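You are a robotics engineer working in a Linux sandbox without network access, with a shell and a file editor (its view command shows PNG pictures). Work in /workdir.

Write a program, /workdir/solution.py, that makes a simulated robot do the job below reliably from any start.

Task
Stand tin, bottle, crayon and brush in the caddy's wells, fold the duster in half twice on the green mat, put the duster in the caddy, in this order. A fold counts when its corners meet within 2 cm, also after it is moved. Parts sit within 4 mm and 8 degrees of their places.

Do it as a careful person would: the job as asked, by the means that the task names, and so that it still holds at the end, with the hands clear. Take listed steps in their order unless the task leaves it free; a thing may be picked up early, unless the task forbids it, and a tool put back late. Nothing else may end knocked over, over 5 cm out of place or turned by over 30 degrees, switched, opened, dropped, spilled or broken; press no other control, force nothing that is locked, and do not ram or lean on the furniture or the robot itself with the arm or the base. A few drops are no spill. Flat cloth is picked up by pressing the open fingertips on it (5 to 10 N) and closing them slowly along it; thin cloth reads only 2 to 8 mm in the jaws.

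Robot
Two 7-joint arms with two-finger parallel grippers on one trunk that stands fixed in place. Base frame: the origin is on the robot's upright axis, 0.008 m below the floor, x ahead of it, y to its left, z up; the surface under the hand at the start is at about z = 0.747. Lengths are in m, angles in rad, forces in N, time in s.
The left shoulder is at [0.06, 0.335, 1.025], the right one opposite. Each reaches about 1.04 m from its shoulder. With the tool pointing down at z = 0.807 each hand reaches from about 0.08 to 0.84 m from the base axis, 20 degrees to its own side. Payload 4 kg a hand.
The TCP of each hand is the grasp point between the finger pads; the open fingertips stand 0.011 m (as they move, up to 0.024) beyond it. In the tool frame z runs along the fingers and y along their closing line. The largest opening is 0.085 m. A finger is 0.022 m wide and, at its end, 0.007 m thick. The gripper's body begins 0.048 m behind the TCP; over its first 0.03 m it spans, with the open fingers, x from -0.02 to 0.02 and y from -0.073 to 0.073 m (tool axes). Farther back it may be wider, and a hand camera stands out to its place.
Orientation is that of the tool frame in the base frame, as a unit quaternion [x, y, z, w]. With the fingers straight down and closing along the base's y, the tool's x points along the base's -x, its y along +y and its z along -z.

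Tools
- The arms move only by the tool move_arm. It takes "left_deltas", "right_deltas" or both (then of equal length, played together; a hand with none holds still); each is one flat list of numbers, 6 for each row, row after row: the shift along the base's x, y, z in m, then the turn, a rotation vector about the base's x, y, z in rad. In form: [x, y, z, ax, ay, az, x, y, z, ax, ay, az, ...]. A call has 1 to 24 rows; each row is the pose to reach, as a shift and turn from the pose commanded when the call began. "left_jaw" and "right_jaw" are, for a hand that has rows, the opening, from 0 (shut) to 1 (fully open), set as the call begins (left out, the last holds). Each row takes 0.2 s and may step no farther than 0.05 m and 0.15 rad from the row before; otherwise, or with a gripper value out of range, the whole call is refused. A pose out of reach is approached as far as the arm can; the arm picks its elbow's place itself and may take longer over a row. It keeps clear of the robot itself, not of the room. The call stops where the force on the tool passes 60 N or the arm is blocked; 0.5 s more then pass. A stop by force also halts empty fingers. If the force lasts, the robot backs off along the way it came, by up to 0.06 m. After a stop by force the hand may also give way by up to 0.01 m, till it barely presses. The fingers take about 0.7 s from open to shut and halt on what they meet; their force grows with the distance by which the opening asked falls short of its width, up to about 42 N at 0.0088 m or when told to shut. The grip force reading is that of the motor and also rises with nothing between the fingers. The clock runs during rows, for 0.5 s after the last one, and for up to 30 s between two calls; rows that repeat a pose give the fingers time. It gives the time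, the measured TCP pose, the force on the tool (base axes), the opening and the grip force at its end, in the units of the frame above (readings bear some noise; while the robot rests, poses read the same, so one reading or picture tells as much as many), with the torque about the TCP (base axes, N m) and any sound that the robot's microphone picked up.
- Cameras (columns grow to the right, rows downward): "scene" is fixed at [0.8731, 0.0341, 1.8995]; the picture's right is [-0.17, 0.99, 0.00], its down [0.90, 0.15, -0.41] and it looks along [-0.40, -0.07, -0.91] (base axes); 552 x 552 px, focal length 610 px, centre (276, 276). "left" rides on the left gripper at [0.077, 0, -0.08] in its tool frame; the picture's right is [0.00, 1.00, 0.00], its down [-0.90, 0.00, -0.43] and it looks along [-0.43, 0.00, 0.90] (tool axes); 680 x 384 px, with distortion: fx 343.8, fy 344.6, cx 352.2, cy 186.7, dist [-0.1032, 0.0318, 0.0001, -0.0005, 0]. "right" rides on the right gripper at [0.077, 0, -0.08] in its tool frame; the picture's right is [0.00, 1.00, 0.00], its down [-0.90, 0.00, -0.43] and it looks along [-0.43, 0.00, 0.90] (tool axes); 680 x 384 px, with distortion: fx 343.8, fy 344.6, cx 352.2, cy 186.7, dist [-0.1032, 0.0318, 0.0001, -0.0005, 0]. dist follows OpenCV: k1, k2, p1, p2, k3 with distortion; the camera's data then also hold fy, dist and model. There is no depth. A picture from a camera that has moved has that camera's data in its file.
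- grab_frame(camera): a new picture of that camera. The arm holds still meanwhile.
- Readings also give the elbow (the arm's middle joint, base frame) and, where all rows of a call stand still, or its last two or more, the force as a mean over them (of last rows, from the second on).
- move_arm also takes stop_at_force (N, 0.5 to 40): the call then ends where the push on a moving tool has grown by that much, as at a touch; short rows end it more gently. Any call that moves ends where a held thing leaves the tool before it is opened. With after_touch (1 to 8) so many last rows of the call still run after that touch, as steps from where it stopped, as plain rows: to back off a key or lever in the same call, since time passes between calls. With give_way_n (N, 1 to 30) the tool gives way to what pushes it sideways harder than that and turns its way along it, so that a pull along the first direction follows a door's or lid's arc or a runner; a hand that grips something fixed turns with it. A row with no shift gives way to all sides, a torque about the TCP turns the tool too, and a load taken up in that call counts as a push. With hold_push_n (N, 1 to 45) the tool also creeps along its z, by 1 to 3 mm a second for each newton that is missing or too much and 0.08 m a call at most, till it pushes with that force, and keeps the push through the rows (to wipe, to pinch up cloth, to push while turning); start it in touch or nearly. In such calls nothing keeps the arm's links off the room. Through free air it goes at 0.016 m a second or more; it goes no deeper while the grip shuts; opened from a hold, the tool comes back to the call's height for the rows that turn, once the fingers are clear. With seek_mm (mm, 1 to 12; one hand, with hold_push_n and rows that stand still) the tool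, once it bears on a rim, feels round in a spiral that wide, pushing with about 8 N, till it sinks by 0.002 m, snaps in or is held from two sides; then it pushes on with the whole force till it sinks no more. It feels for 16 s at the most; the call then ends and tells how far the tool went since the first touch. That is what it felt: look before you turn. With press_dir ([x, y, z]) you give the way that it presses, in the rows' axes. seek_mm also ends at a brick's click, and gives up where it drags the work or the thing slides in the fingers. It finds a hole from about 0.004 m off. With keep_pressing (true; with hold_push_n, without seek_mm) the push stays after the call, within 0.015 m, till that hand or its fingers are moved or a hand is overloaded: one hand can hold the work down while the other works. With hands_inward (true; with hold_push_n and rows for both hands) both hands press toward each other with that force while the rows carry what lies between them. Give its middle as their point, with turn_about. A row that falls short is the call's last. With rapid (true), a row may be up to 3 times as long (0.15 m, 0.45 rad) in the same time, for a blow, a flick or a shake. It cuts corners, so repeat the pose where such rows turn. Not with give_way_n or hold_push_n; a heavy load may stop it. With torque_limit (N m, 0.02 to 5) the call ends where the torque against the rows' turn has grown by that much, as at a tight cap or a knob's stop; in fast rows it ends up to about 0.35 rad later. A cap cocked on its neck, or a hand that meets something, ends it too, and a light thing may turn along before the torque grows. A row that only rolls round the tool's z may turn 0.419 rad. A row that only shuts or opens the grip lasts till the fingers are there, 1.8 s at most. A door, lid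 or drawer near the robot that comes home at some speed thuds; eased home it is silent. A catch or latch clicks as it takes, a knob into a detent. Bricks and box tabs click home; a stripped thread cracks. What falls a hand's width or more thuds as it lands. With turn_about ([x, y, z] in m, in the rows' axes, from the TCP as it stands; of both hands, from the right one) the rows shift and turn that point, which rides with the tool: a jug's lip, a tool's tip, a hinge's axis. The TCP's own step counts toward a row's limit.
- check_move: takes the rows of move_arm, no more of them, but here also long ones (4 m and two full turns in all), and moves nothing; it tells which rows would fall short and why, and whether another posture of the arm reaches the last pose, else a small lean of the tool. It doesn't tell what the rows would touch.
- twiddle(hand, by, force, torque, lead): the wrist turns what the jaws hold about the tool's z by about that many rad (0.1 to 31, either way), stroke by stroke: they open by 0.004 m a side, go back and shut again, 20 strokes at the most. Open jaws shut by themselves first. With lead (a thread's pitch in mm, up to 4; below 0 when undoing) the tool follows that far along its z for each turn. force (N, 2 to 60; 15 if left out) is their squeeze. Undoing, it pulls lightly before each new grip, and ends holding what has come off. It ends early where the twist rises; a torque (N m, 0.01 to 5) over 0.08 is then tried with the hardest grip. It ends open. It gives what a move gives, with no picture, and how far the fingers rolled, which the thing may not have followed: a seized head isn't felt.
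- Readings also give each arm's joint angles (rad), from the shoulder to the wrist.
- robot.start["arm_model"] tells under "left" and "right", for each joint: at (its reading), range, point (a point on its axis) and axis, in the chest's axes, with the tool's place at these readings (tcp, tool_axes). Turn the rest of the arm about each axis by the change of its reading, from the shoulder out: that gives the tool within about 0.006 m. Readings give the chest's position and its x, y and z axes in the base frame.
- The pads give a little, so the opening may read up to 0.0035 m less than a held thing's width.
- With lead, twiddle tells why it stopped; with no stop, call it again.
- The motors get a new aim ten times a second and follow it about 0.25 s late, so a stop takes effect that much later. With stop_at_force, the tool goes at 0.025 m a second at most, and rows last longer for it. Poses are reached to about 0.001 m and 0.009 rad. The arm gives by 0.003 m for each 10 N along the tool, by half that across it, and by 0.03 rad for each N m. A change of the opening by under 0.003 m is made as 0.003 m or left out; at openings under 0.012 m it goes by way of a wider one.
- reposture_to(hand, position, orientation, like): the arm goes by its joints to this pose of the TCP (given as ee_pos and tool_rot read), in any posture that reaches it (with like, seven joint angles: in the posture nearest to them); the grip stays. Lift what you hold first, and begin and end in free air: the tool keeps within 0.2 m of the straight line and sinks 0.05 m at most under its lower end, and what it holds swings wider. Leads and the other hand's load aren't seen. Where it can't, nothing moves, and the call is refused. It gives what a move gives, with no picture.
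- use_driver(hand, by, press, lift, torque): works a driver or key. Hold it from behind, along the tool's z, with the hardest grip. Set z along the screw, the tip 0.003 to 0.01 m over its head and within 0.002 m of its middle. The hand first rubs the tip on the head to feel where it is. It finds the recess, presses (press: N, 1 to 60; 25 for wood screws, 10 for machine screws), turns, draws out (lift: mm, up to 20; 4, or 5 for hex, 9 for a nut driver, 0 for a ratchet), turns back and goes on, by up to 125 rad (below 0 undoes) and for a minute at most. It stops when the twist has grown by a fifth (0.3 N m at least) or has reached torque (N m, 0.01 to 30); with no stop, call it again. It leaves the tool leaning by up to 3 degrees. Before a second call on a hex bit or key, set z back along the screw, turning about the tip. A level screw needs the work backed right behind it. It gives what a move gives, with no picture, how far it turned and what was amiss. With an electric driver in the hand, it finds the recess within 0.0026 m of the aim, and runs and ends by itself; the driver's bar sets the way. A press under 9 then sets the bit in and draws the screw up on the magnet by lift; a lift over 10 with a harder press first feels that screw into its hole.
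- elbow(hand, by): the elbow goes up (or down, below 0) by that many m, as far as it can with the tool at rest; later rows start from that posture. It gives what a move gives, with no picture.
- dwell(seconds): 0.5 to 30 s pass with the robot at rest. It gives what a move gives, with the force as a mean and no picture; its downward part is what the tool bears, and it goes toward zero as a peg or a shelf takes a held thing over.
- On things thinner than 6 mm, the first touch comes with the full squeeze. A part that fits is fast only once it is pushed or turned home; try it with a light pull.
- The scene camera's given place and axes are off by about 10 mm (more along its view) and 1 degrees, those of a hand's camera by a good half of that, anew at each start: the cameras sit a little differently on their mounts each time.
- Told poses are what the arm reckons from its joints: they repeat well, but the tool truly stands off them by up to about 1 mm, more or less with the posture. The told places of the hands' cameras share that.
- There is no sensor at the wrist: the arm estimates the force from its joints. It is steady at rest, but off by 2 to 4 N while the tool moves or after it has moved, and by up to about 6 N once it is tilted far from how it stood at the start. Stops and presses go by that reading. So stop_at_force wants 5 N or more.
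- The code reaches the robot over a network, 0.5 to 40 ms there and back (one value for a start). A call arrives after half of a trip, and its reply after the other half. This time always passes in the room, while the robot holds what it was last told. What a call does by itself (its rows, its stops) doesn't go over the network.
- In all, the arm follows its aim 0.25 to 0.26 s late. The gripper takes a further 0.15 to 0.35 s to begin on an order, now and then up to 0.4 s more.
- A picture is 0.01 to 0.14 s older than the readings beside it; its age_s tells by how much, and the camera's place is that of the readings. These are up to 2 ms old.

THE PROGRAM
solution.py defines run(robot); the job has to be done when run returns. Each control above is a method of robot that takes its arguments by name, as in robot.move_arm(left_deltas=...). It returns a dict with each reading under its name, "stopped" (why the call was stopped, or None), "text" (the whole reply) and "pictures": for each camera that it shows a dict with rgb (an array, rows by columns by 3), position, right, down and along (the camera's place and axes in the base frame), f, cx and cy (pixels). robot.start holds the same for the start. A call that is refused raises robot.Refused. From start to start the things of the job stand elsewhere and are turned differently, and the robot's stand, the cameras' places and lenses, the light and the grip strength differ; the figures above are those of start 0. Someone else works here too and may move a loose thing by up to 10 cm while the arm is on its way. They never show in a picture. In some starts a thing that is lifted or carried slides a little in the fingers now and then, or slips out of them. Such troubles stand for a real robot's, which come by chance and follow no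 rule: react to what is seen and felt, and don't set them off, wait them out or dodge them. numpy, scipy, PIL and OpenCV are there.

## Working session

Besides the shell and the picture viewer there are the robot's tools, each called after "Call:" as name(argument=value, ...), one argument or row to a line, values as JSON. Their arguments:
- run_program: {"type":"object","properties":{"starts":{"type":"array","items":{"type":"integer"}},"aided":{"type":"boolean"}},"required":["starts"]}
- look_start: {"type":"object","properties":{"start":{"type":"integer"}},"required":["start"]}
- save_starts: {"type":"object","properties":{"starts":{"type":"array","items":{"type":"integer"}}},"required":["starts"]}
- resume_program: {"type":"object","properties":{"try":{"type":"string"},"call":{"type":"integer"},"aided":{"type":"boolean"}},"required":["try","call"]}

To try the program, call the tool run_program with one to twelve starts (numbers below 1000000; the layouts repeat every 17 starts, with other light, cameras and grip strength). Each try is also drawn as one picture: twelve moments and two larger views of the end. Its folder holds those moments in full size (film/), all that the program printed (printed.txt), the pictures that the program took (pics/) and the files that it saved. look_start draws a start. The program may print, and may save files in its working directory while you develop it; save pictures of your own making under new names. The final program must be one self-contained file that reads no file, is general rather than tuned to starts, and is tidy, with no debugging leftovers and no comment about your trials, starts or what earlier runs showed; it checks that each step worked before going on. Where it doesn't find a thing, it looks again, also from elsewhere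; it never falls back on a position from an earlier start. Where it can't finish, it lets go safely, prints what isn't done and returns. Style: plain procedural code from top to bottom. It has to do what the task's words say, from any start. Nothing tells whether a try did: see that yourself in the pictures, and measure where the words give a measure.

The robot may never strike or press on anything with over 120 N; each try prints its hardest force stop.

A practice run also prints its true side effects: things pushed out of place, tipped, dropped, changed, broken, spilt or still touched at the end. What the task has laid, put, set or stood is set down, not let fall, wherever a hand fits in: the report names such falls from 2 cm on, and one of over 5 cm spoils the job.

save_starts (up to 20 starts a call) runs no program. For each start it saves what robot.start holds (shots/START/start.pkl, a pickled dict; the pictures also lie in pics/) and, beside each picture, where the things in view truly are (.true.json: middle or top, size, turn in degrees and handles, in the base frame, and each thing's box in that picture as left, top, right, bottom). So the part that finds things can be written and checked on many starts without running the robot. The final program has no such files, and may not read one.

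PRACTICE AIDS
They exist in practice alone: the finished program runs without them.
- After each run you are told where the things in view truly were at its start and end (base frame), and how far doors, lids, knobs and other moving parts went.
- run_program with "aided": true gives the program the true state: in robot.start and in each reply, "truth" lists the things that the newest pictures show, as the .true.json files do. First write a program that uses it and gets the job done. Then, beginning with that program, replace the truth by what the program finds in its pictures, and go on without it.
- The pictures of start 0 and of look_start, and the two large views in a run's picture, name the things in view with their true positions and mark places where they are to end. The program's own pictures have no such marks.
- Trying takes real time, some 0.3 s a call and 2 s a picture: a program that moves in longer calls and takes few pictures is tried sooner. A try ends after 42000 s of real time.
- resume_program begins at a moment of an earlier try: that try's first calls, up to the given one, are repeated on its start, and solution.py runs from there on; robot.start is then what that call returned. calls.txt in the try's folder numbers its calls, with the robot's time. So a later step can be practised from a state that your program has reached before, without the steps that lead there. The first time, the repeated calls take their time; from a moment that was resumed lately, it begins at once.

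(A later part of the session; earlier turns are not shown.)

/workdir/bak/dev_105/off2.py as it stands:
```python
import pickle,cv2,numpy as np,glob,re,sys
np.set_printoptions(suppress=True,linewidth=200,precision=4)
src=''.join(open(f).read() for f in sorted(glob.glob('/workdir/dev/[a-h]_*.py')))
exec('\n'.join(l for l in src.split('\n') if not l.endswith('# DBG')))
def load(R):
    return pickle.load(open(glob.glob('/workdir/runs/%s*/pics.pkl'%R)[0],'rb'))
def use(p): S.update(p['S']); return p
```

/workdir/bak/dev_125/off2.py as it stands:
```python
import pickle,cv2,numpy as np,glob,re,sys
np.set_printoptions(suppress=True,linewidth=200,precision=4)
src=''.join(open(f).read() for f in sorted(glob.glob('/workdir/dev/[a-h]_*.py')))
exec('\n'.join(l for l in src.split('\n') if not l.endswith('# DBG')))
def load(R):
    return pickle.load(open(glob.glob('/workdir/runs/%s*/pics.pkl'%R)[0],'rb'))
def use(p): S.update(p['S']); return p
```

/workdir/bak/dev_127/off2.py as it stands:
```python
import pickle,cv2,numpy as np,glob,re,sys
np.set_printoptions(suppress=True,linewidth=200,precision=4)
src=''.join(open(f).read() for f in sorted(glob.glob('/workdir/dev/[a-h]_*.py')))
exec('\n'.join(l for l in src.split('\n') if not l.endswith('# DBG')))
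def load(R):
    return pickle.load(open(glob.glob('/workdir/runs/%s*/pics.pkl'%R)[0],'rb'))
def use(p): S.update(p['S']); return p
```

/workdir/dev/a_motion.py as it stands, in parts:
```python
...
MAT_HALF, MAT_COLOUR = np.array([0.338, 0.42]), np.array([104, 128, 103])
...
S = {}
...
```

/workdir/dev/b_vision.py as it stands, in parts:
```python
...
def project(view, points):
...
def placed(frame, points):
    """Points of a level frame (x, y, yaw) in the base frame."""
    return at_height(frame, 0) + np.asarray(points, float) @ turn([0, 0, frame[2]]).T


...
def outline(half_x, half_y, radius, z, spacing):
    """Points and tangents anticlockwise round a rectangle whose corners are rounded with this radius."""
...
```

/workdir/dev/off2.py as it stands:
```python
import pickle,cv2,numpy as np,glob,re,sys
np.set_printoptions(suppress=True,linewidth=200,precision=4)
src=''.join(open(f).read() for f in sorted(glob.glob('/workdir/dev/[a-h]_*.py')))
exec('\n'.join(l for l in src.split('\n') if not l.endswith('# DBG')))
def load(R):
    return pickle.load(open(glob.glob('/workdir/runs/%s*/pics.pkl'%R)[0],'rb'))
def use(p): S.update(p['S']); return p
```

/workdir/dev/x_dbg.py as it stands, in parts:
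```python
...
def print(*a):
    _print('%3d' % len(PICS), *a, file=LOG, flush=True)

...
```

```bash
cd /workdir; for s in 184 185 186 189 191 192 194 197 198 199 200; do echo == $s; grep -E "FOLD2|nipped|raised|under|nearly|on pad|traced \[\[|shut \[\[|lifted|STOWED|FAN" runs/127_start$s/log.txt | cut -c1-170; done
```

```text
== 184
 71 FOLD2 [0.165 0.157] area 0.251 gaps [6, 6, 1, 7, 5, 5] z [3. 1. 0. 5.] [[-1, 4, 3], [2, -1, 1], [1, 0, 0], [-2, -3, 5]]
 74 FOLD2 [0.164 0.163] area 0.258 gaps [6, 7, 1, 8, 5, 6] z [3. 1. 0. 4.] [[4, 1, 3], [-1, -2, 1], [0, -1, 0], [-4, 3, 4]]
 75    nipped [[-1, -1, 3], [-6, -4, 1], [-3, -2, 0], [-8, 1, 4]] [0.0027, 0.085]
 76    raised [[9, -2, 3], [2, -6, 1], [6, -4, 0], [2, 0, 5]] [0.0023, 0.085]
 77    under [[10, -1, 3], [4, -5, 1], [7, -3, 0], [3, 0, 5]] [0.0023, 0.085]
 79    nearly [[12, 1, 11], [5, -3, 11], [9, -2, 8], [5, 4, 13]] [0.0023, 0.085]
 80 on pad [20 25]
 81    traced [[13, 10, 22], [8, 6, 22], [11, 14, 14], [7, 9, 21]] [0.0023, 0.085]
 82    shut [[9, 6, 25], [4, 2, 23], [7, 13, 17], [5, 6, 23]] [0.0023, 0.0031]
 84    lifted 0.00 [[-9, 26, 64], [-15, 22, 63], [-11, 31, 55], [-13, 26, 61]] [0.085, 0.0027]
 85 FAN [[5, 19, 324], [6, 8, 326], [3, 16, 315], [3, 15, 322]]
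 88 STOWED [0.156 0.162] area 0.239 gaps [9, 6, 8, 6, 3, 10] z [ 7.  6.  5. 11.] 0.108 off [ -1 -18   1] turn 14
== 185
 71 FOLD2 [0.162 0.159] area 0.250 gaps [6, 14, 12, 5, 14, 2] z [ 1.  2. 14. -0.] [[2, 4, 1], [-1, -2, 2], [-1, -1, 14], [0, -1, 0]]
 74 FOLD2 [0.161 0.161] area 0.253 gaps [7, 14, 12, 5, 14, 3] z [ 1.  2. 14. -0.] [[4, -2, 1], [-3, 1, 2], [-1, 1, 14], [-1, 0, 0]]
 75    nipped [[-2, 1, 1], [-8, 4, 2], [-6, 5, 14], [-6, 3, 0]] [0.0033, 0.0852]
 76    raised [[-3, 3, 1], [-5, 2, 2], [-17, -11, 7], [-7, 5, 0]] [0.0021, 0.0852]
 77    under [[-5, 3, 1], [-5, 3, 2], [-14, -10, 8], [-3, 8, 0]] [0.0021, 0.0852]
 79    nearly [[14, 10, 2], [0, 5, 10], [-9, -6, 22], [13, 13, 0]] [0.0021, 0.0852]
 80 on pad [39 44]
 81    traced [[15, 10, 1], [0, 11, 14], [-11, 1, 27], [13, 13, 0]] [0.0021, 0.0852]
 82    shut [[19, 4, 1], [-9, 5, 18], [-21, -7, 18], [17, 7, 0]] [0.0021, 0.0021]
 84    lifted 1.00 [[19, 5, 1], [-28, 25, 59], [-40, 14, 59], [17, 7, 0]] [0.0852, 0.0021]
 87 FOLD2 [0.162 0.165] area 0.248 gaps [24, 38, 14, 3, 38, 24] z [ 1.  4.  7. -0.] [[16, 2, 1], [-9, -1, 4], [-22, -6, 7], [15, 5, 0]]
 88    nipped [[1, -2, 1], [-27, -3, 2], [-32, -10, 3], [-1, 2, 0]] [0.0033, 0.0852]
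 89    raised [[-34, -62, 18], [-48, -49, 35], [-60, -47, 43], [-27, -55, 1]] [0.0024, 0.0852]
 90    under [[-13, -33, 46], [-14, -13, 52], [-36, -2, 72], [-45, -16, 0]] [0.0024, 0.0852]
 92    nearly [[-10, -31, 49], [-20, -27, 47], [-46, -30, 55], [-19, -31, 0]] [0.0024, 0.0852]
 93 on pad [23 24]
 94    traced [[-24, -51, 28], [-30, -40, 34], [-56, -38, 42], [-20, -43, 2]] [0.0024, 0.0852]
 95    shut [[-25, -53, 30], [-31, -42, 31], [-59, -41, 40], [-17, -52, 3]] [0.0024, 0.0021]
 97    lifted 1.00 [[-48, -29, 74], [-56, -21, 71], [-82, -34, 54], [-16, -53, 1]] [0.0852, 0.0021]
100 FOLD2 [0.162 0.161] area 0.232 gaps [14, 45, 27, 10, 39, 18] z [ 1.  3.  2. -0.] [[11, -5, 1], [0, 4, 3], [-28, -1, 2], [18, 2, 0]]
101    nipped [[-4, -5, 1], [-19, 5, 2], [-46, -7, 3], [4, 3, 0]] [0.0045, 0.0852]
102    raised [[-4, -6, 1], [-19, 4, 7], [-31, -1, 13], [1, 3, 0]] [0.0024, 0.0852]
103    under [[3, -3, 8], [-11, 7, 15], [-19, 4, 27], [5, 5, 3]] [0.0024, 0.0852]
105    nearly [[5, 0, 17], [-12, 8, 19], [-23, 2, 23], [6, 5, 8]] [0.0024, 0.0852]
106 on pad [ 5 29]
107    traced [[1, 0, 22], [-14, 5, 14], [-26, 0, 17], [4, 11, 17]] [0.0024, 0.0852]
108    shut [[-5, 0, 22], [-17, 4, 13], [-29, -1, 14], [-1, 9, 17]] [0.0024, 0.0015]
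110    lifted 0.00 [[-24, 20, 61], [-36, 23, 48], [-46, 12, 44], [-20, 28, 55]] [0.0852, 0.0015]
111 FAN [[0, -12, 321], [-70, -35, 30], [-55, 27, 15], [0, -1, 316]]
114 STOWED [0.303 0.177] area 0.401 gaps [296, 294, 105, 11, 302, 292] z [14. -0.  7.  9.] 0.203 off [-62  17   1] turn 19
153 FOLD2 [0.161 0.161] area 0.254 gaps [3, 4, 7, 4, 5, 6] z [2. 1. 7. 3.] [[1, -1, 2], [-1, -3, 1], [-1, 1, 7], [1, 3, 3]]
156 FOLD2 [0.161 0.162] area 0.257 gaps [2, 1, 6, 3, 4, 5] z [ 1. -0.  4.  3.] [[-1, -1, 1], [-3, 0, 0], [2, 1, 4], [2, 0, 3]]
157    nipped [[-7, -4, 1], [-6, -2, 0], [-3, -3, 3], [-5, -5, 3]] [0.0024, 0.0852]
158    raised [[-3, -4, 1], [-3, -2, 0], [-18, -27, 4], [1, -5, 3]] [0.0021, 0.0852]
159    under [[-3, -4, 1], [-3, -2, 0], [-18, -26, 5], [1, -4, 3]] [0.0021, 0.0852]
161    nearly [[-3, -4, 1], [-2, -2, 0], [-11, -20, 17], [3, -4, 2]] [0.0021, 0.0852]
162 on pad [24 32]
163    traced [[-3, -4, 1], [-2, -2, 0], [-15, -21, 18], [3, -5, 2]] [0.0021, 0.0852]
164    shut [[-3, -5, 1], [-3, -2, 0], [-20, -22, 15], [2, -6, 3]] [0.0021, 0.0009]
166    lifted 0.63 [[-3, -5, 2], [-3, -2, 1], [-38, -3, 57], [2, -6, 3]] [0.0852, 0.0009]
169 FOLD2 [0.171 0.16 ] area 0.251 gaps [3, 31, 32, 5, 29, 7] z [ 1. -0. 12.  3.] [[3, 5, 1], [2, 8, 0], [-13, -17, 12], [8, 4, 3]]
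170    nipped [[8, 11, 1], [7, 13, 0], [-5, -14, 10], [11, 9, 3]] [0.0024, 0.0852]
171    raised [[12, 5, 1], [11, 8, 0], [-36, -16, 18], [9, -4, 2]] [0.0024, 0.0852]
172    under [[15, 6, 2], [13, 9, 1], [-24, -6, 33], [12, -1, 7]] [0.0024, 0.0852]
174    nearly [[17, 9, 10], [15, 11, 7], [-15, -12, 35], [15, 2, 16]] [0.0024, 0.0852]
175 on pad [16 29]
176    traced [[17, 21, 20], [16, 21, 13], [-26, -14, 26], [12, 13, 31]] [0.0024, 0.0852]
177    shut [[9, 14, 19], [9, 18, 15], [-31, -15, 14], [3, 1, 24]] [0.0024, 0.0024]
179    lifted 0.00 [[-9, 32, 58], [-9, 35, 54], [-40, 14, 53], [-17, 20, 64]] [0.0852, 0.0024]
180 FAN [[0, 6, 318], [0, 10, 315], [-91, -6, 42], [-1, -10, 325]]
183 STOWED [0.155 0.242] area 0.306 gaps [6, 281, 276, 19, 277, 25] z [11.  5. -0. 22.] 0.176 off [-39  37   1] turn -1
== 186
103 FOLD2 [0.163 0.158] area 0.247 gaps [10, 13, 6, 7, 7, 15] z [1. 7. 7. 0.] [[0, 1, 1], [-1, -6, 7], [4, -2, 7], [-4, 7, 0]]
106 FOLD2 [0.159 0.166] area 0.254 gaps [7, 12, 6, 7, 6, 12] z [1. 6. 6. 0.] [[0, -1, 1], [-4, 2, 6], [-2, -4, 6], [6, 3, 0]]
107    nipped [[-2, -4, 1], [-13, -2, 5], [-5, -7, 6], [4, 0, 0]] [0.0015, 0.0851]
108    raised [[-1, -3, 1], [-5, -2, 7], [0, -6, 7], [5, 1, 0]] [0.0015, 0.0851]
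109    under [[2, -1, 1], [2, 1, 6], [7, -4, 7], [8, 2, 0]] [0.0015, 0.0851]
111    nearly [[16, 1, 2], [8, 4, 12], [13, -1, 10], [21, 6, 0]] [0.0015, 0.0851]
112 on pad [40 44]
113    traced [[26, 8, 1], [6, 8, 22], [10, 8, 24], [32, 14, 0]] [0.0015, 0.0851]
114    shut [[30, 3, 2], [2, 5, 22], [4, 3, 25], [34, 8, 0]] [0.0015, 0.0019]
116    lifted 1.00 [[30, 4, 2], [-18, 26, 60], [-15, 24, 65], [34, 8, 0]] [0.0851, 0.0019]
119 FOLD2 [0.158 0.174] area 0.258 gaps [23, 27, 9, 5, 22, 28] z [1. 5. 4. 0.] [[10, -1, 1], [-13, 4, 5], [-12, -6, 4], [15, 3, 0]]
120    nipped [[-2, -5, 1], [-30, -4, 4], [-26, -11, 3], [2, -2, 0]] [0.0022, 0.0851]
121    raised [[3, -6, 1], [-22, -5, 7], [-17, -13, 7], [5, -4, 0]] [0.0019, 0.0851]
122    under [[4, -6, 0], [-19, -5, 9], [-14, -12, 9], [5, -4, 0]] [0.0019, 0.0851]
124    nearly [[7, -4, 4], [-16, -2, 19], [-10, -7, 21], [7, -2, 3]] [0.0019, 0.0851]
125 on pad [18 26]
126    traced [[8, 10, 15], [-17, -3, 18], [-12, -7, 21], [9, 6, 19]] [0.0019, 0.0851]
127    shut [[0, 9, 14], [-20, -8, 13], [-17, -12, 17], [1, 0, 22]] [0.0022, 0.0019]
129    lifted 0.00 [[-17, 26, 50], [-37, 10, 48], [-34, 6, 55], [-17, 20, 60]] [0.0851, 0.0019]
130 FAN [[0, 12, 312], [-64, 49, 24], [0, -16, 316], [0, 5, 322]]
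133 STOWED [0.274 0.15 ] area 0.294 gaps [289, 34, 286, 12, 37, 298] z [ 6. 37. 23.  5.] 0.163 off [-52   5   1] turn 16
== 189
134 FOLD2 [0.162 0.159] area 0.253 gaps [8, 9, 4, 1, 8, 7] z [2. 4. 8. 1.] [[1, 4, 2], [-1, -4, 4], [1, -3, 8], [-1, 3, 1]]
137 FOLD2 [0.162 0.161] area 0.255 gaps [7, 9, 4, 1, 8, 7] z [2. 4. 8. 1.] [[3, -1, 2], [-4, 1, 4], [-3, -1, 8], [3, 0, 1]]
138    nipped [[1, -1, 2], [-7, 0, 4], [-6, -2, 7], [1, 0, 1]] [0.0024, 0.0852]
139    raised [[1, -1, 2], [-14, -8, 3], [-11, -13, 5], [1, 0, 1]] [0.002, 0.0852]
140    under [[-1, -1, 2], [-14, -8, 2], [-7, -12, 6], [-1, 0, 1]] [0.002, 0.0852]
142    nearly [[21, 9, 3], [-8, -5, 11], [-2, -7, 19], [17, 7, 1]] [0.002, 0.0852]
143 on pad [38 44]
144    traced [[21, 9, 2], [-10, -3, 19], [-9, -7, 24], [19, 7, 1]] [0.002, 0.0852]
145    shut [[26, 5, 3], [-14, -2, 18], [-12, -5, 22], [23, 5, 1]] [0.002, 0.002]
147    lifted 1.00 [[26, 3, 2], [-33, 15, 59], [-33, 14, 63], [24, 4, 1]] [0.0852, 0.002]
150 FOLD2 [0.164 0.173] area 0.260 gaps [35, 33, 7, 2, 34, 34] z [3. 1. 7. 1.] [[17, 5, 3], [-17, -4, 1], [-15, -7, 7], [15, 6, 1]]
151    nipped [[19, 5, 3], [-16, -5, 1], [-14, -8, 6], [16, 4, 1]] [0.0032, 0.0848]
152    raised [[4, -27, 4], [-30, -31, 17], [-40, -30, 28], [2, -24, 1]] [0.0024, 0.0848]
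153    under [[12, -23, 12], [-17, -21, 34], [-13, -4, 62], [6, -22, 1]] [0.0024, 0.0848]
155    nearly [[14, -21, 16], [-15, -25, 32], [-22, -29, 41], [13, -19, 5]] [0.0024, 0.0848]
156 on pad [15 32]
157    traced [[11, -11, 35], [-18, -27, 28], [-25, -31, 36], [14, -3, 25]] [0.0024, 0.0848]
158    shut [[1, -21, 31], [-25, -33, 21], [-28, -34, 32], [8, -7, 24]] [0.0024, 0.002]
160    lifted 0.00 [[-20, 1, 72], [-47, -14, 55], [-55, -13, 56], [-12, 13, 65]] [0.0848, 0.002]
161 FAN [[0, -9, 333], [-64, 66, 45], [-52, 70, 30], [0, 7, 326]]
164 STOWED [0.295 0.159] area 0.391 gaps [298, 289, 29, 13, 299, 289] z [10.  5.  1.  6.] 0.198 off [-52  14   1] turn 14
== 191
 70 FOLD2 [0.163 0.158] area 0.252 gaps [7, 11, 9, 10, 1, 14] z [5. 3. 6. 4.] [[1, 3, 5], [-7, 3, 3], [2, 3, 6], [3, -8, 4]]
 73 FOLD2 [0.164 0.159] area 0.258 gaps [7, 11, 9, 10, 1, 14] z [5. 3. 6. 4.] [[2, -1, 5], [3, 6, 3], [3, -3, 6], [-8, -3, 4]]
 76 FOLD2 [0.164 0.161] area 0.258 gaps [8, 7, 10, 11, 4, 15] z [6. 3. 6. 4.] [[4, -1, 6], [4, 7, 3], [0, -2, 6], [-7, -4, 4]]
 77    nipped [[0, -2, 6], [1, 6, 3], [-4, -2, 6], [-12, -4, 4]] [0.0035, 0.0853]
 78    raised [[1, -15, 5], [0, -6, 3], [-1, -12, 9], [-10, -15, 10]] [0.002, 0.0853]
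 79    under [[2, -14, 6], [1, -6, 3], [0, -11, 11], [-8, -14, 12]] [0.002, 0.0853]
 81    nearly [[5, -10, 14], [5, -4, 6], [2, -10, 15], [-5, -12, 17]] [0.002, 0.0853]
 82 on pad [15 31]
 83    traced [[6, -2, 26], [5, 8, 15], [3, -1, 28], [-5, -6, 28]] [0.002, 0.0853]
 84    shut [[1, -5, 28], [-2, 6, 18], [0, -6, 30], [-7, -8, 26]] [0.002, 0.0032]
 86    lifted 0.00 [[-18, 16, 68], [-18, 23, 56], [-21, 15, 69], [-27, 11, 63]] [0.0853, 0.0029]
 87 FAN [[15, -1, 334], [9, 9, 327], [13, -2, 335], [10, -8, 327]]
 90 STOWED [0.167 0.157] area 0.245 gaps [13, 6, 12, 10, 5, 17] z [10.  6. 10.  9.] 0.086 off [ 3 -3  1] turn 5
== 192
 72 FOLD2 [0.165 0.153] area 0.243 gaps [4, 12, 9, 4, 10, 6] z [ 2.  3. 12.  1.] [[1, 1, 2], [1, -3, 3], [2, 0, 12], [-3, 1, 1]]
 75 FOLD2 [0.162 0.161] area 0.256 gaps [4, 12, 10, 4, 11, 7] z [ 2.  3. 13.  1.] [[1, -1, 2], [-3, -2, 3], [1, -1, 13], [0, 3, 1]]
 76    nipped [[-2, -1, 2], [-7, -3, 3], [-2, -2, 11], [-2, 3, 1]] [0.0032, 0.0853]
 77    raised [[0, -5, 2], [-5, -7, 3], [-17, -19, 9], [-1, 0, 1]] [0.0023, 0.0853]
 78    under [[0, -4, 2], [-2, -6, 3], [-13, -18, 11], [0, 1, 1]] [0.0023, 0.0853]
 80    nearly [[3, -3, 2], [2, -4, 8], [-9, -14, 20], [2, 2, 1]] [0.0023, 0.0853]
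 81 on pad [27 30]
 82    traced [[4, 0, 2], [3, 2, 15], [-7, -6, 31], [2, 2, 1]] [0.0023, 0.0853]
 83    shut [[-1, 5, 19], [-4, -3, 22], [-16, -17, 24], [3, -5, 5]] [0.0023, 0.0023]
 85    lifted 1.00 [[-19, 23, 55], [-24, 18, 58], [-36, 4, 61], [4, -6, 6]] [0.0853, 0.0023]
 88 FOLD2 [0.166 0.161] area 0.246 gaps [4, 24, 17, 9, 21, 11] z [10.  9.  4.  2.] [[4, 3, 10], [0, 2, 9], [-11, -10, 4], [8, 5, 2]]
 89    nipped [[5, 3, 9], [1, 2, 8], [-4, -7, 8], [9, 6, 1]] [0.0032, 0.0853]
 90    raised [[0, -10, 10], [-4, -11, 9], [-24, -27, 10], [2, -6, 2]] [0.0027, 0.0853]
 91    under [[9, -8, 9], [6, -8, 9], [-3, -11, 32], [7, -4, 3]] [0.0027, 0.0853]
 93    nearly [[12, -3, 17], [8, -5, 18], [-10, -17, 30], [10, -3, 8]] [0.0027, 0.0853]
 94 on pad [15 26]
 95    traced [[11, 5, 27], [6, 1, 28], [-12, -16, 31], [11, 8, 15]] [0.0027, 0.0853]
 96    shut [[3, -5, 25], [0, -8, 25], [-19, -23, 24], [2, 3, 19]] [0.0027, 0.0023]
 98    lifted 0.00 [[-16, 16, 67], [-20, 13, 66], [-38, -2, 63], [-15, 22, 58]] [0.0848, 0.0023]
 99 FAN [[0, 3, 327], [0, -2, 328], [-2, -27, 323], [0, 8, 319]]
102 STOWED [0.155 0.164] area 0.234 gaps [4, 33, 26, 8, 30, 10] z [ 9.  9. 10.  6.] 0.092 off [  3 -12   1] turn 3
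== 194
 91 FOLD2 [0.163 0.158] area 0.250 gaps [8, 3, 3, 12, 9, 5] z [14.  6.  5.  3.] [[2, 1, 14], [2, 0, 6], [-1, 1, 5], [-2, -2, 3]]
 94 FOLD2 [0.162 0.161] area 0.258 gaps [2, 3, 3, 7, 5, 4] z [6. 5. 4. 2.] [[1, -3, 6], [0, -1, 5], [1, 2, 4], [-2, 2, 2]]
 95    nipped [[-3, -1, 6], [-6, 0, 4], [-5, 2, 3], [-7, 3, 2]] [0.0029, 0.0851]
 96    raised [[-29, -23, 6], [-2, -3, 5], [-4, 2, 4], [-6, 3, 2]] [0.002, 0.0851]
 97    under [[-26, -20, 7], [-2, -3, 5], [-4, 2, 4], [-6, 3, 2]] [0.002, 0.0851]
 99    nearly [[-17, -13, 28], [2, -1, 10], [-4, 2, 4], [-6, 3, 3]] [0.002, 0.0851]
100 on pad [23 26]
101    traced [[-25, -20, 16], [-3, 3, 20], [-4, 2, 2], [-6, 3, 1]] [0.002, 0.0851]
102    shut [[-30, -22, 11], [-7, 1, 21], [-4, 2, 4], [-6, 3, 3]] [0.002, 0.0015]
104    lifted 0.98 [[-55, 4, 59], [-28, 22, 62], [-4, 2, 4], [-6, 3, 3]] [0.0847, 0.0015]
107 FOLD2 [0.168 0.162] area 0.251 gaps [29, 2, 5, 31, 31, 7] z [4. 6. 4. 3.] [[-17, -16, 4], [7, 1, 6], [6, 7, 4], [4, 8, 3]]
108    nipped [[0, -7, 4], [8, 4, 5], [6, 10, 3], [5, 12, 2]] [0.0029, 0.0851]
109    raised [[-21, -20, 5], [10, 3, 5], [8, 10, 3], [6, 12, 2]] [0.0024, 0.0851]
110    under [[0, -9, 23], [10, 4, 5], [8, 10, 3], [7, 12, 2]] [0.0024, 0.0851]
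112    nearly [[-5, -8, 26], [13, 6, 9], [9, 10, 3], [7, 12, 2]] [0.0024, 0.0851]
113 on pad [15 30]
114    traced [[-9, -9, 22], [12, 14, 16], [8, 10, 3], [6, 12, 2]] [0.0024, 0.0851]
115    shut [[-18, -15, 8], [4, 8, 18], [8, 10, 5], [6, 12, 3]] [0.0024, 0.0015]
117    lifted 0.72 [[-37, 7, 55], [-15, 27, 60], [8, 10, 4], [6, 12, 3]] [0.0851, 0.0015]
120 FOLD2 [0.168 0.161] area 0.248 gaps [29, 2, 7, 31, 32, 9] z [3. 6. 4. 3.] [[-16, -16, 3], [8, 0, 6], [5, 7, 4], [3, 9, 3]]
121    nipped [[-4, -10, 4], [11, 4, 6], [9, 11, 4], [7, 12, 2]] [0.0029, 0.0851]
122    raised [[-21, -24, 13], [10, -2, 6], [11, 4, 3], [9, 6, 2]] [0.0029, 0.0851]
123    under [[0, -4, 41], [20, 1, 12], [18, 5, 4], [16, 9, 3]] [0.0029, 0.0851]
125    nearly [[-7, -13, 37], [19, 3, 21], [18, 6, 12], [21, 12, 8]] [0.0029, 0.0851]
126 on pad [11 30]
127    traced [[-15, -19, 22], [13, 6, 29], [15, 13, 23], [18, 22, 14]] [0.0029, 0.0851]
128    shut [[-18, -21, 17], [7, 1, 26], [8, 8, 21], [13, 22, 14]] [0.0029, 0.002]
130    lifted 0.00 [[-36, 2, 63], [-13, 21, 66], [-11, 26, 61], [-5, 39, 53]] [0.0851, 0.002]
131 FAN [[-9, -14, 147], [-1, -7, 325], [0, 0, 320], [0, 15, 312]]
134 STOWED [0.191 0.157] area 0.238 gaps [182, 18, 17, 182, 188, 27] z [36. 23.  7.  6.] 0.107 off [-20  -2   1] turn 10
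175 FOLD2 [0.163 0.161] area 0.254 gaps [5, 17, 6, 18, 11, 16] z [ 1.  2.  3. 16.] [[5, -4, 1], [1, 1, 2], [0, 7, 3], [-6, -3, 16]]
178 FOLD2 [0.162 0.16 ] area 0.250 gaps [5, 17, 5, 18, 10, 16] z [ 1.  2.  3. 16.] [[-4, -4, 1], [1, -2, 2], [6, -1, 3], [-3, 7, 16]]
179    nipped [[-12, -6, 1], [-7, -4, 2], [-2, -3, 3], [-11, 7, 18]] [0.0033, 0.0851]
180    raised [[-9, -12, 1], [-7, -10, 3], [2, -9, 5], [-3, -2, 16]] [0.0029, 0.0851]
181    under [[-6, -12, 2], [-5, -9, 4], [5, -8, 5], [-2, -1, 16]] [0.0029, 0.0851]
183    nearly [[-1, -5, 13], [0, -3, 14], [8, -3, 14], [-1, 4, 22]] [0.0029, 0.0851]
184 on pad [26 14]
185    traced [[-3, -1, 21], [-3, 0, 22], [5, 2, 25], [-6, 6, 29]] [0.0029, 0.0851]
186    shut [[-10, -5, 20], [-9, -6, 22], [0, -4, 28], [-5, -4, 26]] [0.0029, 0.0029]
188    lifted 0.00 [[-30, 16, 60], [-29, 16, 62], [-22, 20, 68], [-26, 18, 65]] [0.0851, 0.0029]
189 FAN [[1, -3, 320], [0, -3, 322], [0, 3, 328], [-1, 0, 325]]
192 STOWED [0.154 0.159] area 0.237 gaps [1, 18, 6, 18, 7, 18] z [ 6.  7.  8. 22.] 0.092 off [  1 -11   1] turn 5
== 197
 70 FOLD2 [0.164 0.158] area 0.254 gaps [4, 4, 3, 3, 4, 2] z [ 1.  2.  4. -0.] [[-1, 3, 1], [-1, -2, 2], [2, 0, 4], [0, -1, 0]]
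 73 FOLD2 [0.161 0.161] area 0.256 gaps [5, 4, 3, 3, 3, 2] z [ 1.  2.  4. -0.] [[3, 0, 1], [-2, 0, 2], [0, 0, 4], [-1, 0, 0]]
 74    nipped [[0, -4, 1], [-8, -4, 2], [-5, -5, 4], [-4, -4, 0]] [0.0025, 0.0853]
 75    raised [[0, -4, 1], [-15, -14, 2], [-12, -18, 3], [-4, -4, 0]] [0.0022, 0.0853]
 76    under [[1, -3, 1], [-15, -13, 2], [-11, -19, 3], [-2, -4, 0]] [0.0022, 0.0853]
 78    nearly [[4, -3, 1], [-7, -10, 14], [-5, -14, 19], [1, -3, 0]] [0.0022, 0.0853]
 79 on pad [30 31]
 80    traced [[4, -3, 1], [-17, -12, 16], [-14, -16, 21], [1, -3, 0]] [0.0022, 0.0853]
 81    shut [[8, -8, 1], [-18, -13, 17], [-15, -17, 23], [5, -7, 0]] [0.0022, 0.0014]
 83    lifted 1.00 [[9, -8, 1], [-36, 6, 55], [-34, 3, 62], [6, -8, 0]] [0.0853, 0.0014]
 86 FOLD2 [0.162 0.169] area 0.252 gaps [24, 20, 4, 4, 22, 21] z [ 1.  2.  5. -0.] [[11, 5, 1], [-11, -5, 2], [-8, -6, 5], [8, 6, 0]]
 87    nipped [[11, 4, 1], [-11, -5, 2], [-5, -4, 5], [8, 5, 0]] [0.0079, 0.0853]
 88    raised [[11, 5, 1], [-10, -4, 1], [-7, -6, 4], [8, 6, 0]] [0.0079, 0.0853]
 89    under [[13, 7, 1], [-6, -2, 2], [-3, -4, 5], [11, 9, 0]] [0.0079, 0.0853]
 91    nearly [[38, 16, 1], [1, 3, 20], [3, 2, 21], [35, 16, 0]] [0.0079, 0.0853]
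 92 on pad [40 44]
 93    traced [[38, 15, 1], [-5, 0, 17], [-4, -1, 19], [35, 16, 0]] [0.0079, 0.0853]
 94    shut [[38, 15, 1], [-8, 0, 16], [-6, -2, 19], [35, 16, 0]] [0.0079, 0.0014]
 96    lifted 1.00 [[39, 15, 1], [-28, 19, 57], [-27, 18, 61], [36, 15, 0]] [0.0853, 0.0011]
 99 FOLD2 [0.166 0.179] area 0.265 gaps [47, 46, 5, 3, 48, 45] z [ 1.  8. 13. -0.] [[23, 6, 1], [-22, -6, 8], [-22, -7, 13], [21, 7, 0]]
== 198
102 FOLD2 [0.162 0.156] area 0.247 gaps [6, 3, 7, 5, 3, 6] z [5. 2. 7. 6.] [[2, 2, 5], [-4, 1, 2], [2, -1, 7], [0, -2, 6]]
105 FOLD2 [0.161 0.159] area 0.253 gaps [5, 3, 7, 6, 3, 6] z [5. 2. 7. 6.] [[3, -1, 5], [1, 3, 2], [0, -2, 7], [-3, 0, 6]]
106    nipped [[-2, 1, 5], [-4, 5, 2], [-2, 4, 5], [-7, 3, 5]] [0.0028, 0.0851]
107    raised [[0, -6, 3], [-2, 0, 2], [-13, -11, 6], [-4, -3, 4]] [0.002, 0.0851]
108    under [[2, -5, 4], [-2, 0, 2], [-10, -10, 7], [-2, -3, 5]] [0.002, 0.0851]
110    nearly [[7, 0, 12], [3, 4, 8], [-4, -4, 20], [2, 3, 13]] [0.002, 0.0851]
111 on pad [26 22]
112    traced [[5, 6, 22], [1, 11, 14], [-6, -1, 28], [2, 7, 23]] [0.002, 0.0851]
113    shut [[0, 2, 28], [-4, 12, 17], [-9, -5, 28], [-2, 4, 27]] [0.002, 0.0028]
115    lifted 0.00 [[-20, 22, 67], [-21, 29, 54], [-29, 15, 67], [-21, 23, 65]] [0.0851, 0.0028]
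116 FAN [[0, 10, 331], [0, 14, 316], [-1, -4, 329], [0, 8, 328]]
119 STOWED [0.156 0.157] area 0.235 gaps [9, 13, 19, 8, 20, 8] z [ 8.  7. 17. 13.] 0.1 off [18 -9  1] turn 8
== 199
 70 FOLD2 [0.168 0.161] area 0.259 gaps [12, 14, 3, 2, 13, 12] z [2. 3. 4. 1.] [[4, -5, 2], [-4, 4, 3], [-3, 7, 4], [3, -6, 1]]
 73 FOLD2 [0.162 0.167] area 0.263 gaps [12, 13, 2, 2, 12, 12] z [2. 3. 4. 1.] [[-4, -4, 2], [4, 4, 3], [6, 3, 4], [-6, -3, 1]]
 74    nipped [[-6, -6, 2], [3, 1, 3], [4, 0, 4], [-6, -5, 1]] [0.0027, 0.0852]
 75    raised [[-4, -6, 2], [5, -3, 4], [-19, -32, 2], [-6, -4, 1]] [0.0015, 0.0852]
 76    under [[4, -1, 2], [8, -5, 3], [-8, -29, 12], [2, 0, 1]] [0.0015, 0.0852]
 78    nearly [[37, 9, 2], [6, -12, 7], [-5, -24, 19], [35, 9, 1]] [0.0015, 0.0852]
 79 on pad [30 44]
 80    traced [[37, 9, 2], [1, -11, 13], [-11, -28, 16], [35, 9, 1]] [0.0015, 0.0852]
 81    shut [[37, 9, 2], [-5, -12, 10], [-17, -29, 3], [35, 9, 1]] [0.0015, 0.0009]
 83    lifted 0.46 [[37, 9, 2], [-24, 5, 50], [-38, -8, 50], [35, 9, 1]] [0.0852, 0.0009]
 86 FOLD2 [0.162 0.193] area 0.265 gaps [46, 60, 16, 2, 62, 44] z [2. 6. 4. 1.] [[25, 12, 2], [-18, -6, 6], [-30, -18, 4], [23, 12, 1]]
== 200
 70 FOLD2 [0.171 0.16 ] area 0.261 gaps [3, 7, 20, 12, 17, 15] z [3. 1. 2. 2.] [[1, -6, 3], [1, -9, 1], [-4, 10, 2], [2, 6, 2]]
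 73 FOLD2 [0.164 0.166] area 0.262 gaps [3, 7, 20, 12, 17, 15] z [3. 1. 2. 2.] [[-6, -1, 3], [-10, -1, 1], [11, 4, 2], [6, -2, 2]]
 74    nipped [[-14, -5, 2], [-17, -4, 1], [1, -1, 2], [-3, -6, 1]] [0.0032, 0.0848]
 75    raised [[-12, -5, 2], [-15, -5, 1], [-28, -30, 2], [0, -7, 1]] [0.002, 0.0848]
 76    under [[-11, -5, 2], [-15, -4, 1], [-17, -26, 17], [1, -7, 1]] [0.002, 0.0848]
 78    nearly [[-11, -5, 3], [-14, -5, 1], [-14, -23, 24], [3, -7, 1]] [0.002, 0.0848]
 79 on pad [26 32]
 80    traced [[-12, -5, 1], [-14, -5, 0], [-18, -26, 18], [2, -6, 1]] [0.002, 0.0848]
 81    shut [[-11, -5, 2], [-14, -5, 1], [-27, -30, 4], [2, -6, 1]] [0.002, 0.0]
 84 FOLD2 [0.168 0.167] area 0.258 gaps [3, 30, 24, 12, 25, 15] z [2. 1. 1. 1.] [[0, 6, 2], [-2, 6, 1], [-10, -17, 1], [12, 4, 1]]
 85    nipped [[0, 11, 1], [-3, 11, 1], [-1, -5, 2], [12, 9, 1]] [0.0023, 0.0852]
 86    raised [[0, 11, 2], [-3, 11, 1], [-32, -38, 24], [15, 6, 1]] [0.0023, 0.0852]
 87    under [[2, 12, 2], [-1, 13, 1], [-25, -16, 54], [15, 8, 1]] [0.0023, 0.0852]
 89    nearly [[33, 17, 3], [27, 17, 1], [-1, -6, 62], [21, 7, 13]] [0.0023, 0.0852]
 90 on pad [40 44]
 91    traced [[33, 17, 4], [27, 17, 1], [-26, -34, 30], [17, 17, 25]] [0.0023, 0.0852]
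 92    shut [[33, 17, 3], [27, 17, 1], [-38, -39, 14], [5, 7, 25]] [0.0023, 0.0016]
 94    lifted 1.00 [[33, 17, 3], [27, 17, 1], [-43, -22, 54], [-15, 27, 68]] [0.0848, 0.0016]
 97 FOLD2 [0.178 0.173] area 0.254 gaps [6, 56, 78, 27, 83, 22] z [4. 1. 1. 1.] [[23, 17, 4], [17, 17, 1], [-42, -35, 1], [1, 1, 1]]
180 FOLD2 [0.164 0.156] area 0.247 gaps [2, 16, 9, 9, 11, 9] z [1. 1. 2. 4.] [[-3, -1, 1], [-2, 1, 1], [3, 8, 2], [2, -8, 4]]
183 FOLD2 [0.159 0.162] area 0.252 gaps [2, 25, 8, 18, 10, 19] z [1. 1. 2. 3.] [[2, 4, 1], [3, 2, 1], [10, -2, 2], [-15, -4, 3]]
184    nipped [[-10, 3, 1], [-8, 2, 1], [-4, -6, 1], [-25, -4, 4]] [0.0029, 0.0848]
185    raised [[-7, -1, 1], [-6, -2, 1], [-14, -29, 11], [-23, -21, 20]] [0.0029, 0.0848]
186    under [[-3, 1, 1], [-3, -1, 2], [-4, -21, 29], [-12, -14, 31]] [0.0029, 0.0848]
188    nearly [[-3, 1, 1], [-3, -1, 1], [-10, -28, 17], [-18, -20, 21]] [0.0029, 0.0848]
189 on pad [19 31]
190    traced [[-5, 0, 1], [-3, -1, 1], [-7, -22, 28], [-16, -17, 26]] [0.0029, 0.0848]
191    shut [[-5, -3, 3], [-5, -5, 4], [-14, -21, 26], [-8, -15, 25]] [0.0029, 0.002]
193    lifted 0.69 [[-3, -4, 3], [-3, -5, 3], [-34, -1, 67], [-30, 6, 66]] [0.0852, 0.002]
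196 FOLD2 [0.176 0.159] area 0.259 gaps [3, 12, 30, 21, 33, 19] z [1. 2. 1. 2.] [[2, 14, 1], [3, 12, 2], [-5, -18, 1], [0, -8, 2]]
```

```bash
cd /workdir; cat dev/tag.py; python3 dev/tag.py "nipped|raised" 0.7 8 127_start184 127_start185 127_start186 127_start189 127_start191 127_start192 127_start194 127_start197 127_start198 127_start199
```

```text
import sys,re,cv2,numpy as np,glob
pat,sc,nc=sys.argv[1],float(sys.argv[2]),int(sys.argv[3]); ims=[]
for R in sys.argv[4:]:
  for R in sorted(glob.glob('/workdir/runs/'+R+'*')):
    ims+=[cv2.imread('%s/d%03d.png'%(R,int(l.split()[0]))) for l in open(R+'/log.txt') if re.search(pat,l)]
ims=[i for i in ims if i is not None]
ims+=[np.zeros_like(ims[0])]*(-len(ims)%nc)
o=np.vstack([np.hstack(ims[i:i+nc]) for i in range(0,len(ims),nc)]);cv2.imwrite('/workdir/dev/t.png',cv2.resize(o,None,fx=sc,fy=sc,interpolation=cv2.INTER_AREA))
```

View /workdir/dev/t.png

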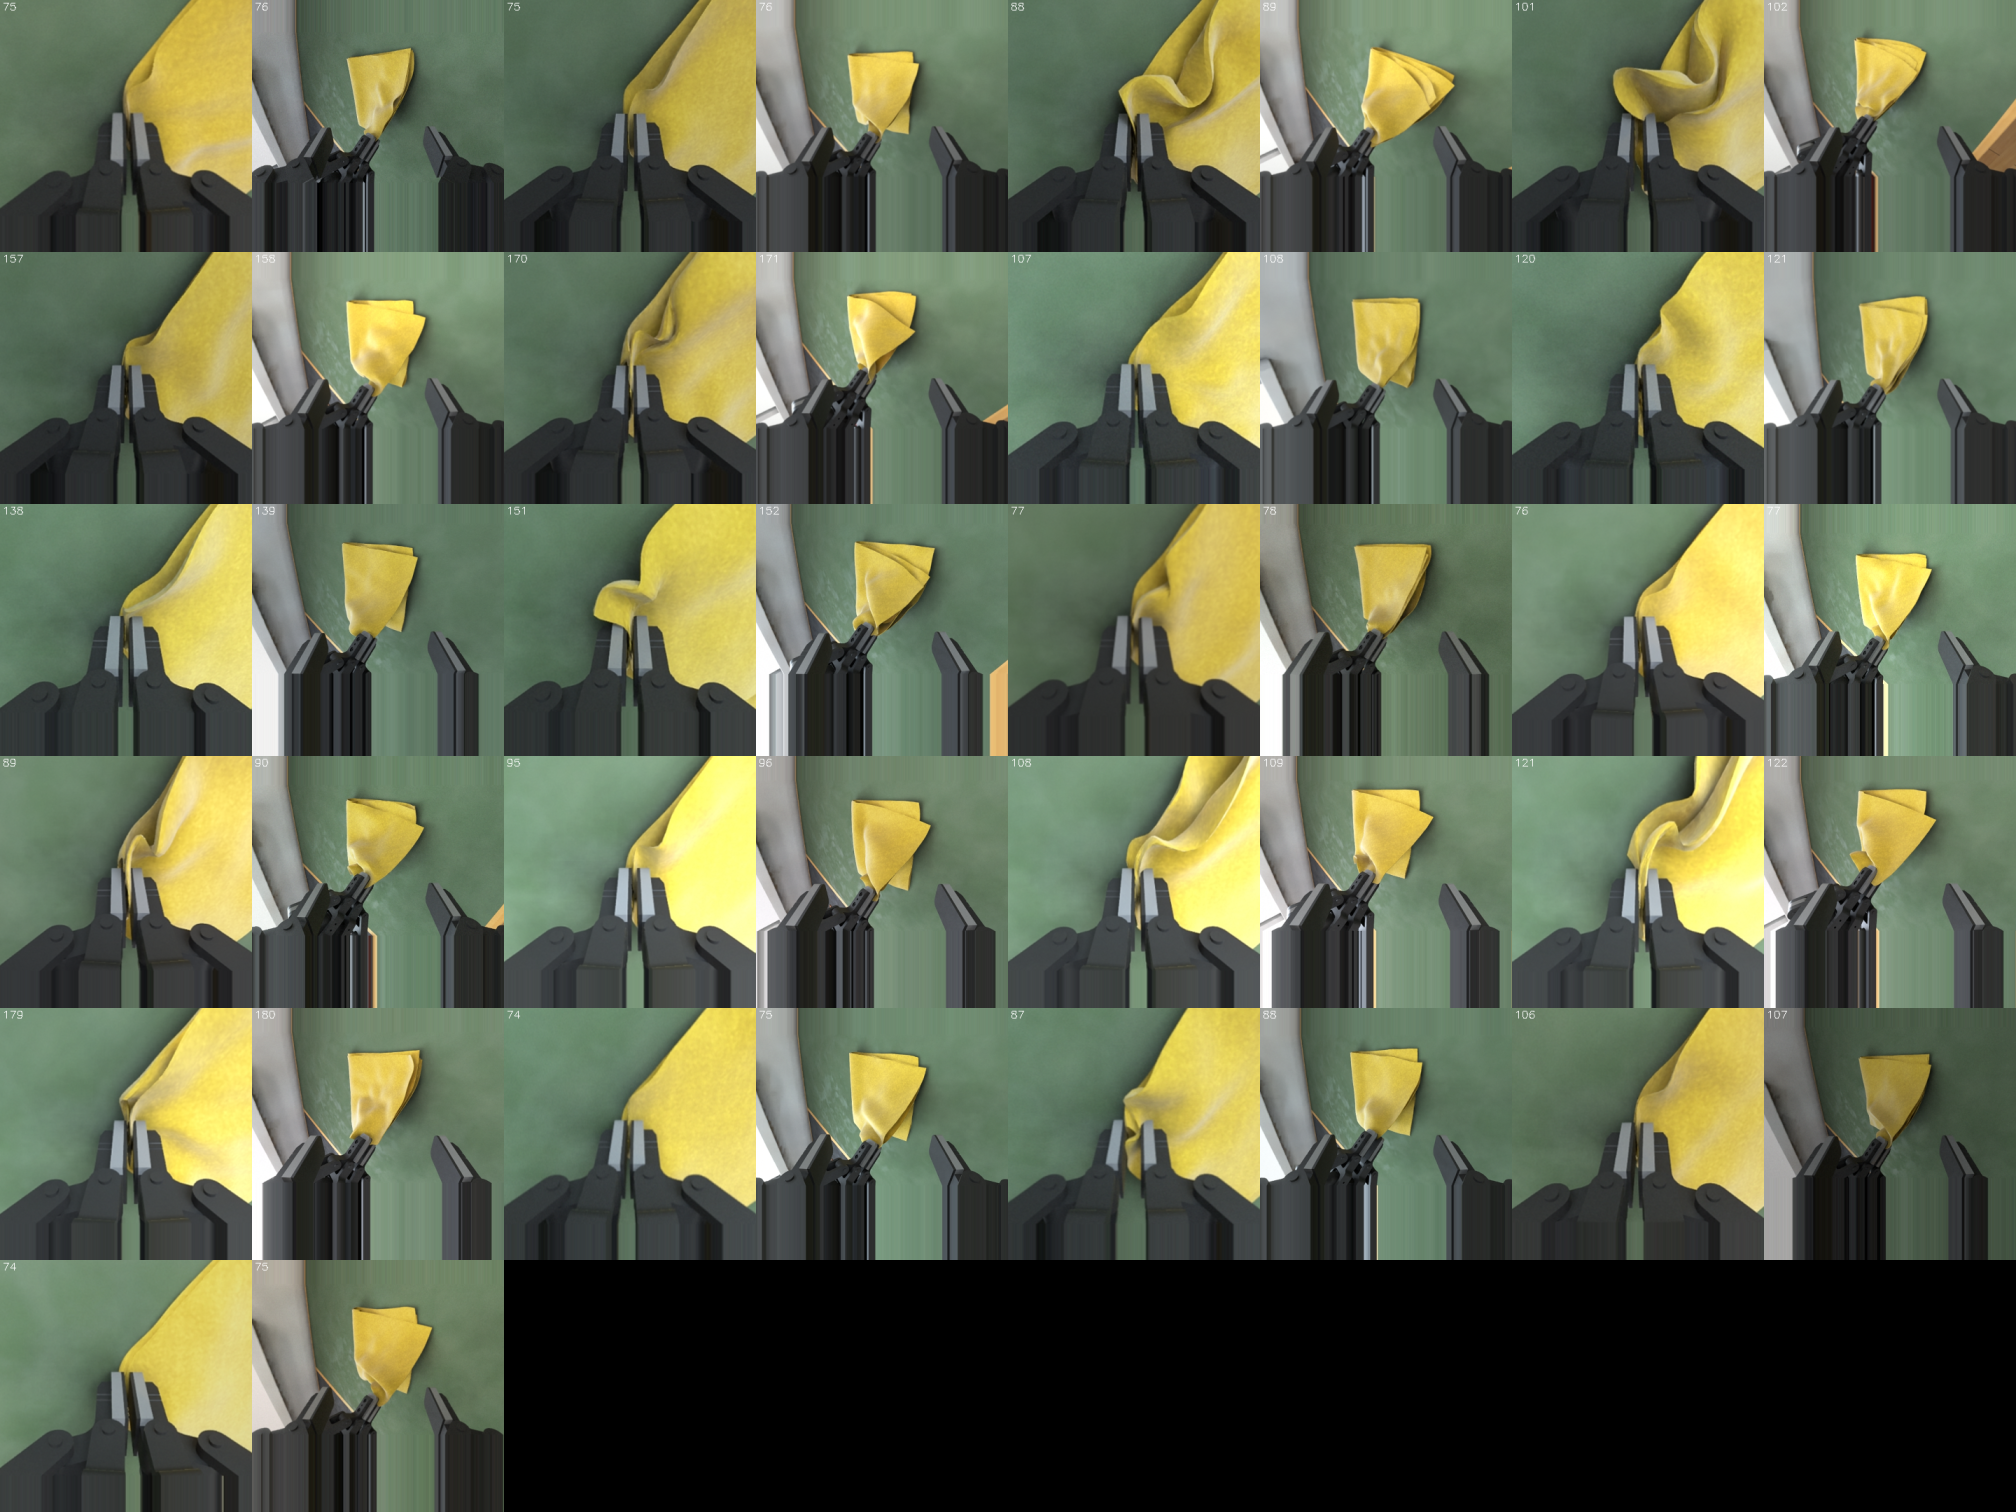

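```bash
cd /workdir; cat > /tmp/e.py <<'E'
exec(open('/workdir/dev/off2.py').read())
P=load('127_start184')
ims=[]
for k in (0,1,75,71,72):
    p=use(P[k]); S.update(P[80]['S']); a=p['rgb'].copy()
    pts=placed(S['mat'],outline(*MAT_HALF,0,0,0.02)[0])
    for q in project(p,pts): cv2.circle(a,(int(q[0]),int(q[1])),1,(255,0,0))
    ims.append(a); print(k,p['tag'],p['camera'])
s=cv2.imread('start0/pics/000_scene.png')[...,::-1]
ims.append(cv2.resize(s[100:412],(680,384)))
cv2.imwrite('dev/t.png',np.vstack([np.hstack(ims[i:i+2]) for i in (0,2,4)])[...,::-1])
E
python3 /tmp/e.py; ls runs/127_start184/film | head -20
```

```text
0 learn_bench<run<<module> left
1 learn_bench<run<<module> right
75 snap<oc<take_folded right
71 look_from<check_caddy<stow_duster right
72 see_duster<stow_duster<put_duster_away left
00_0s.png
01_24s.png
02_53s.png
03_97s.png
04_123s.png
05_157s.png
06_201s.png
07_256s.png
08_320s.png
09_381s.png
10_477s.png
11_588s.png
```

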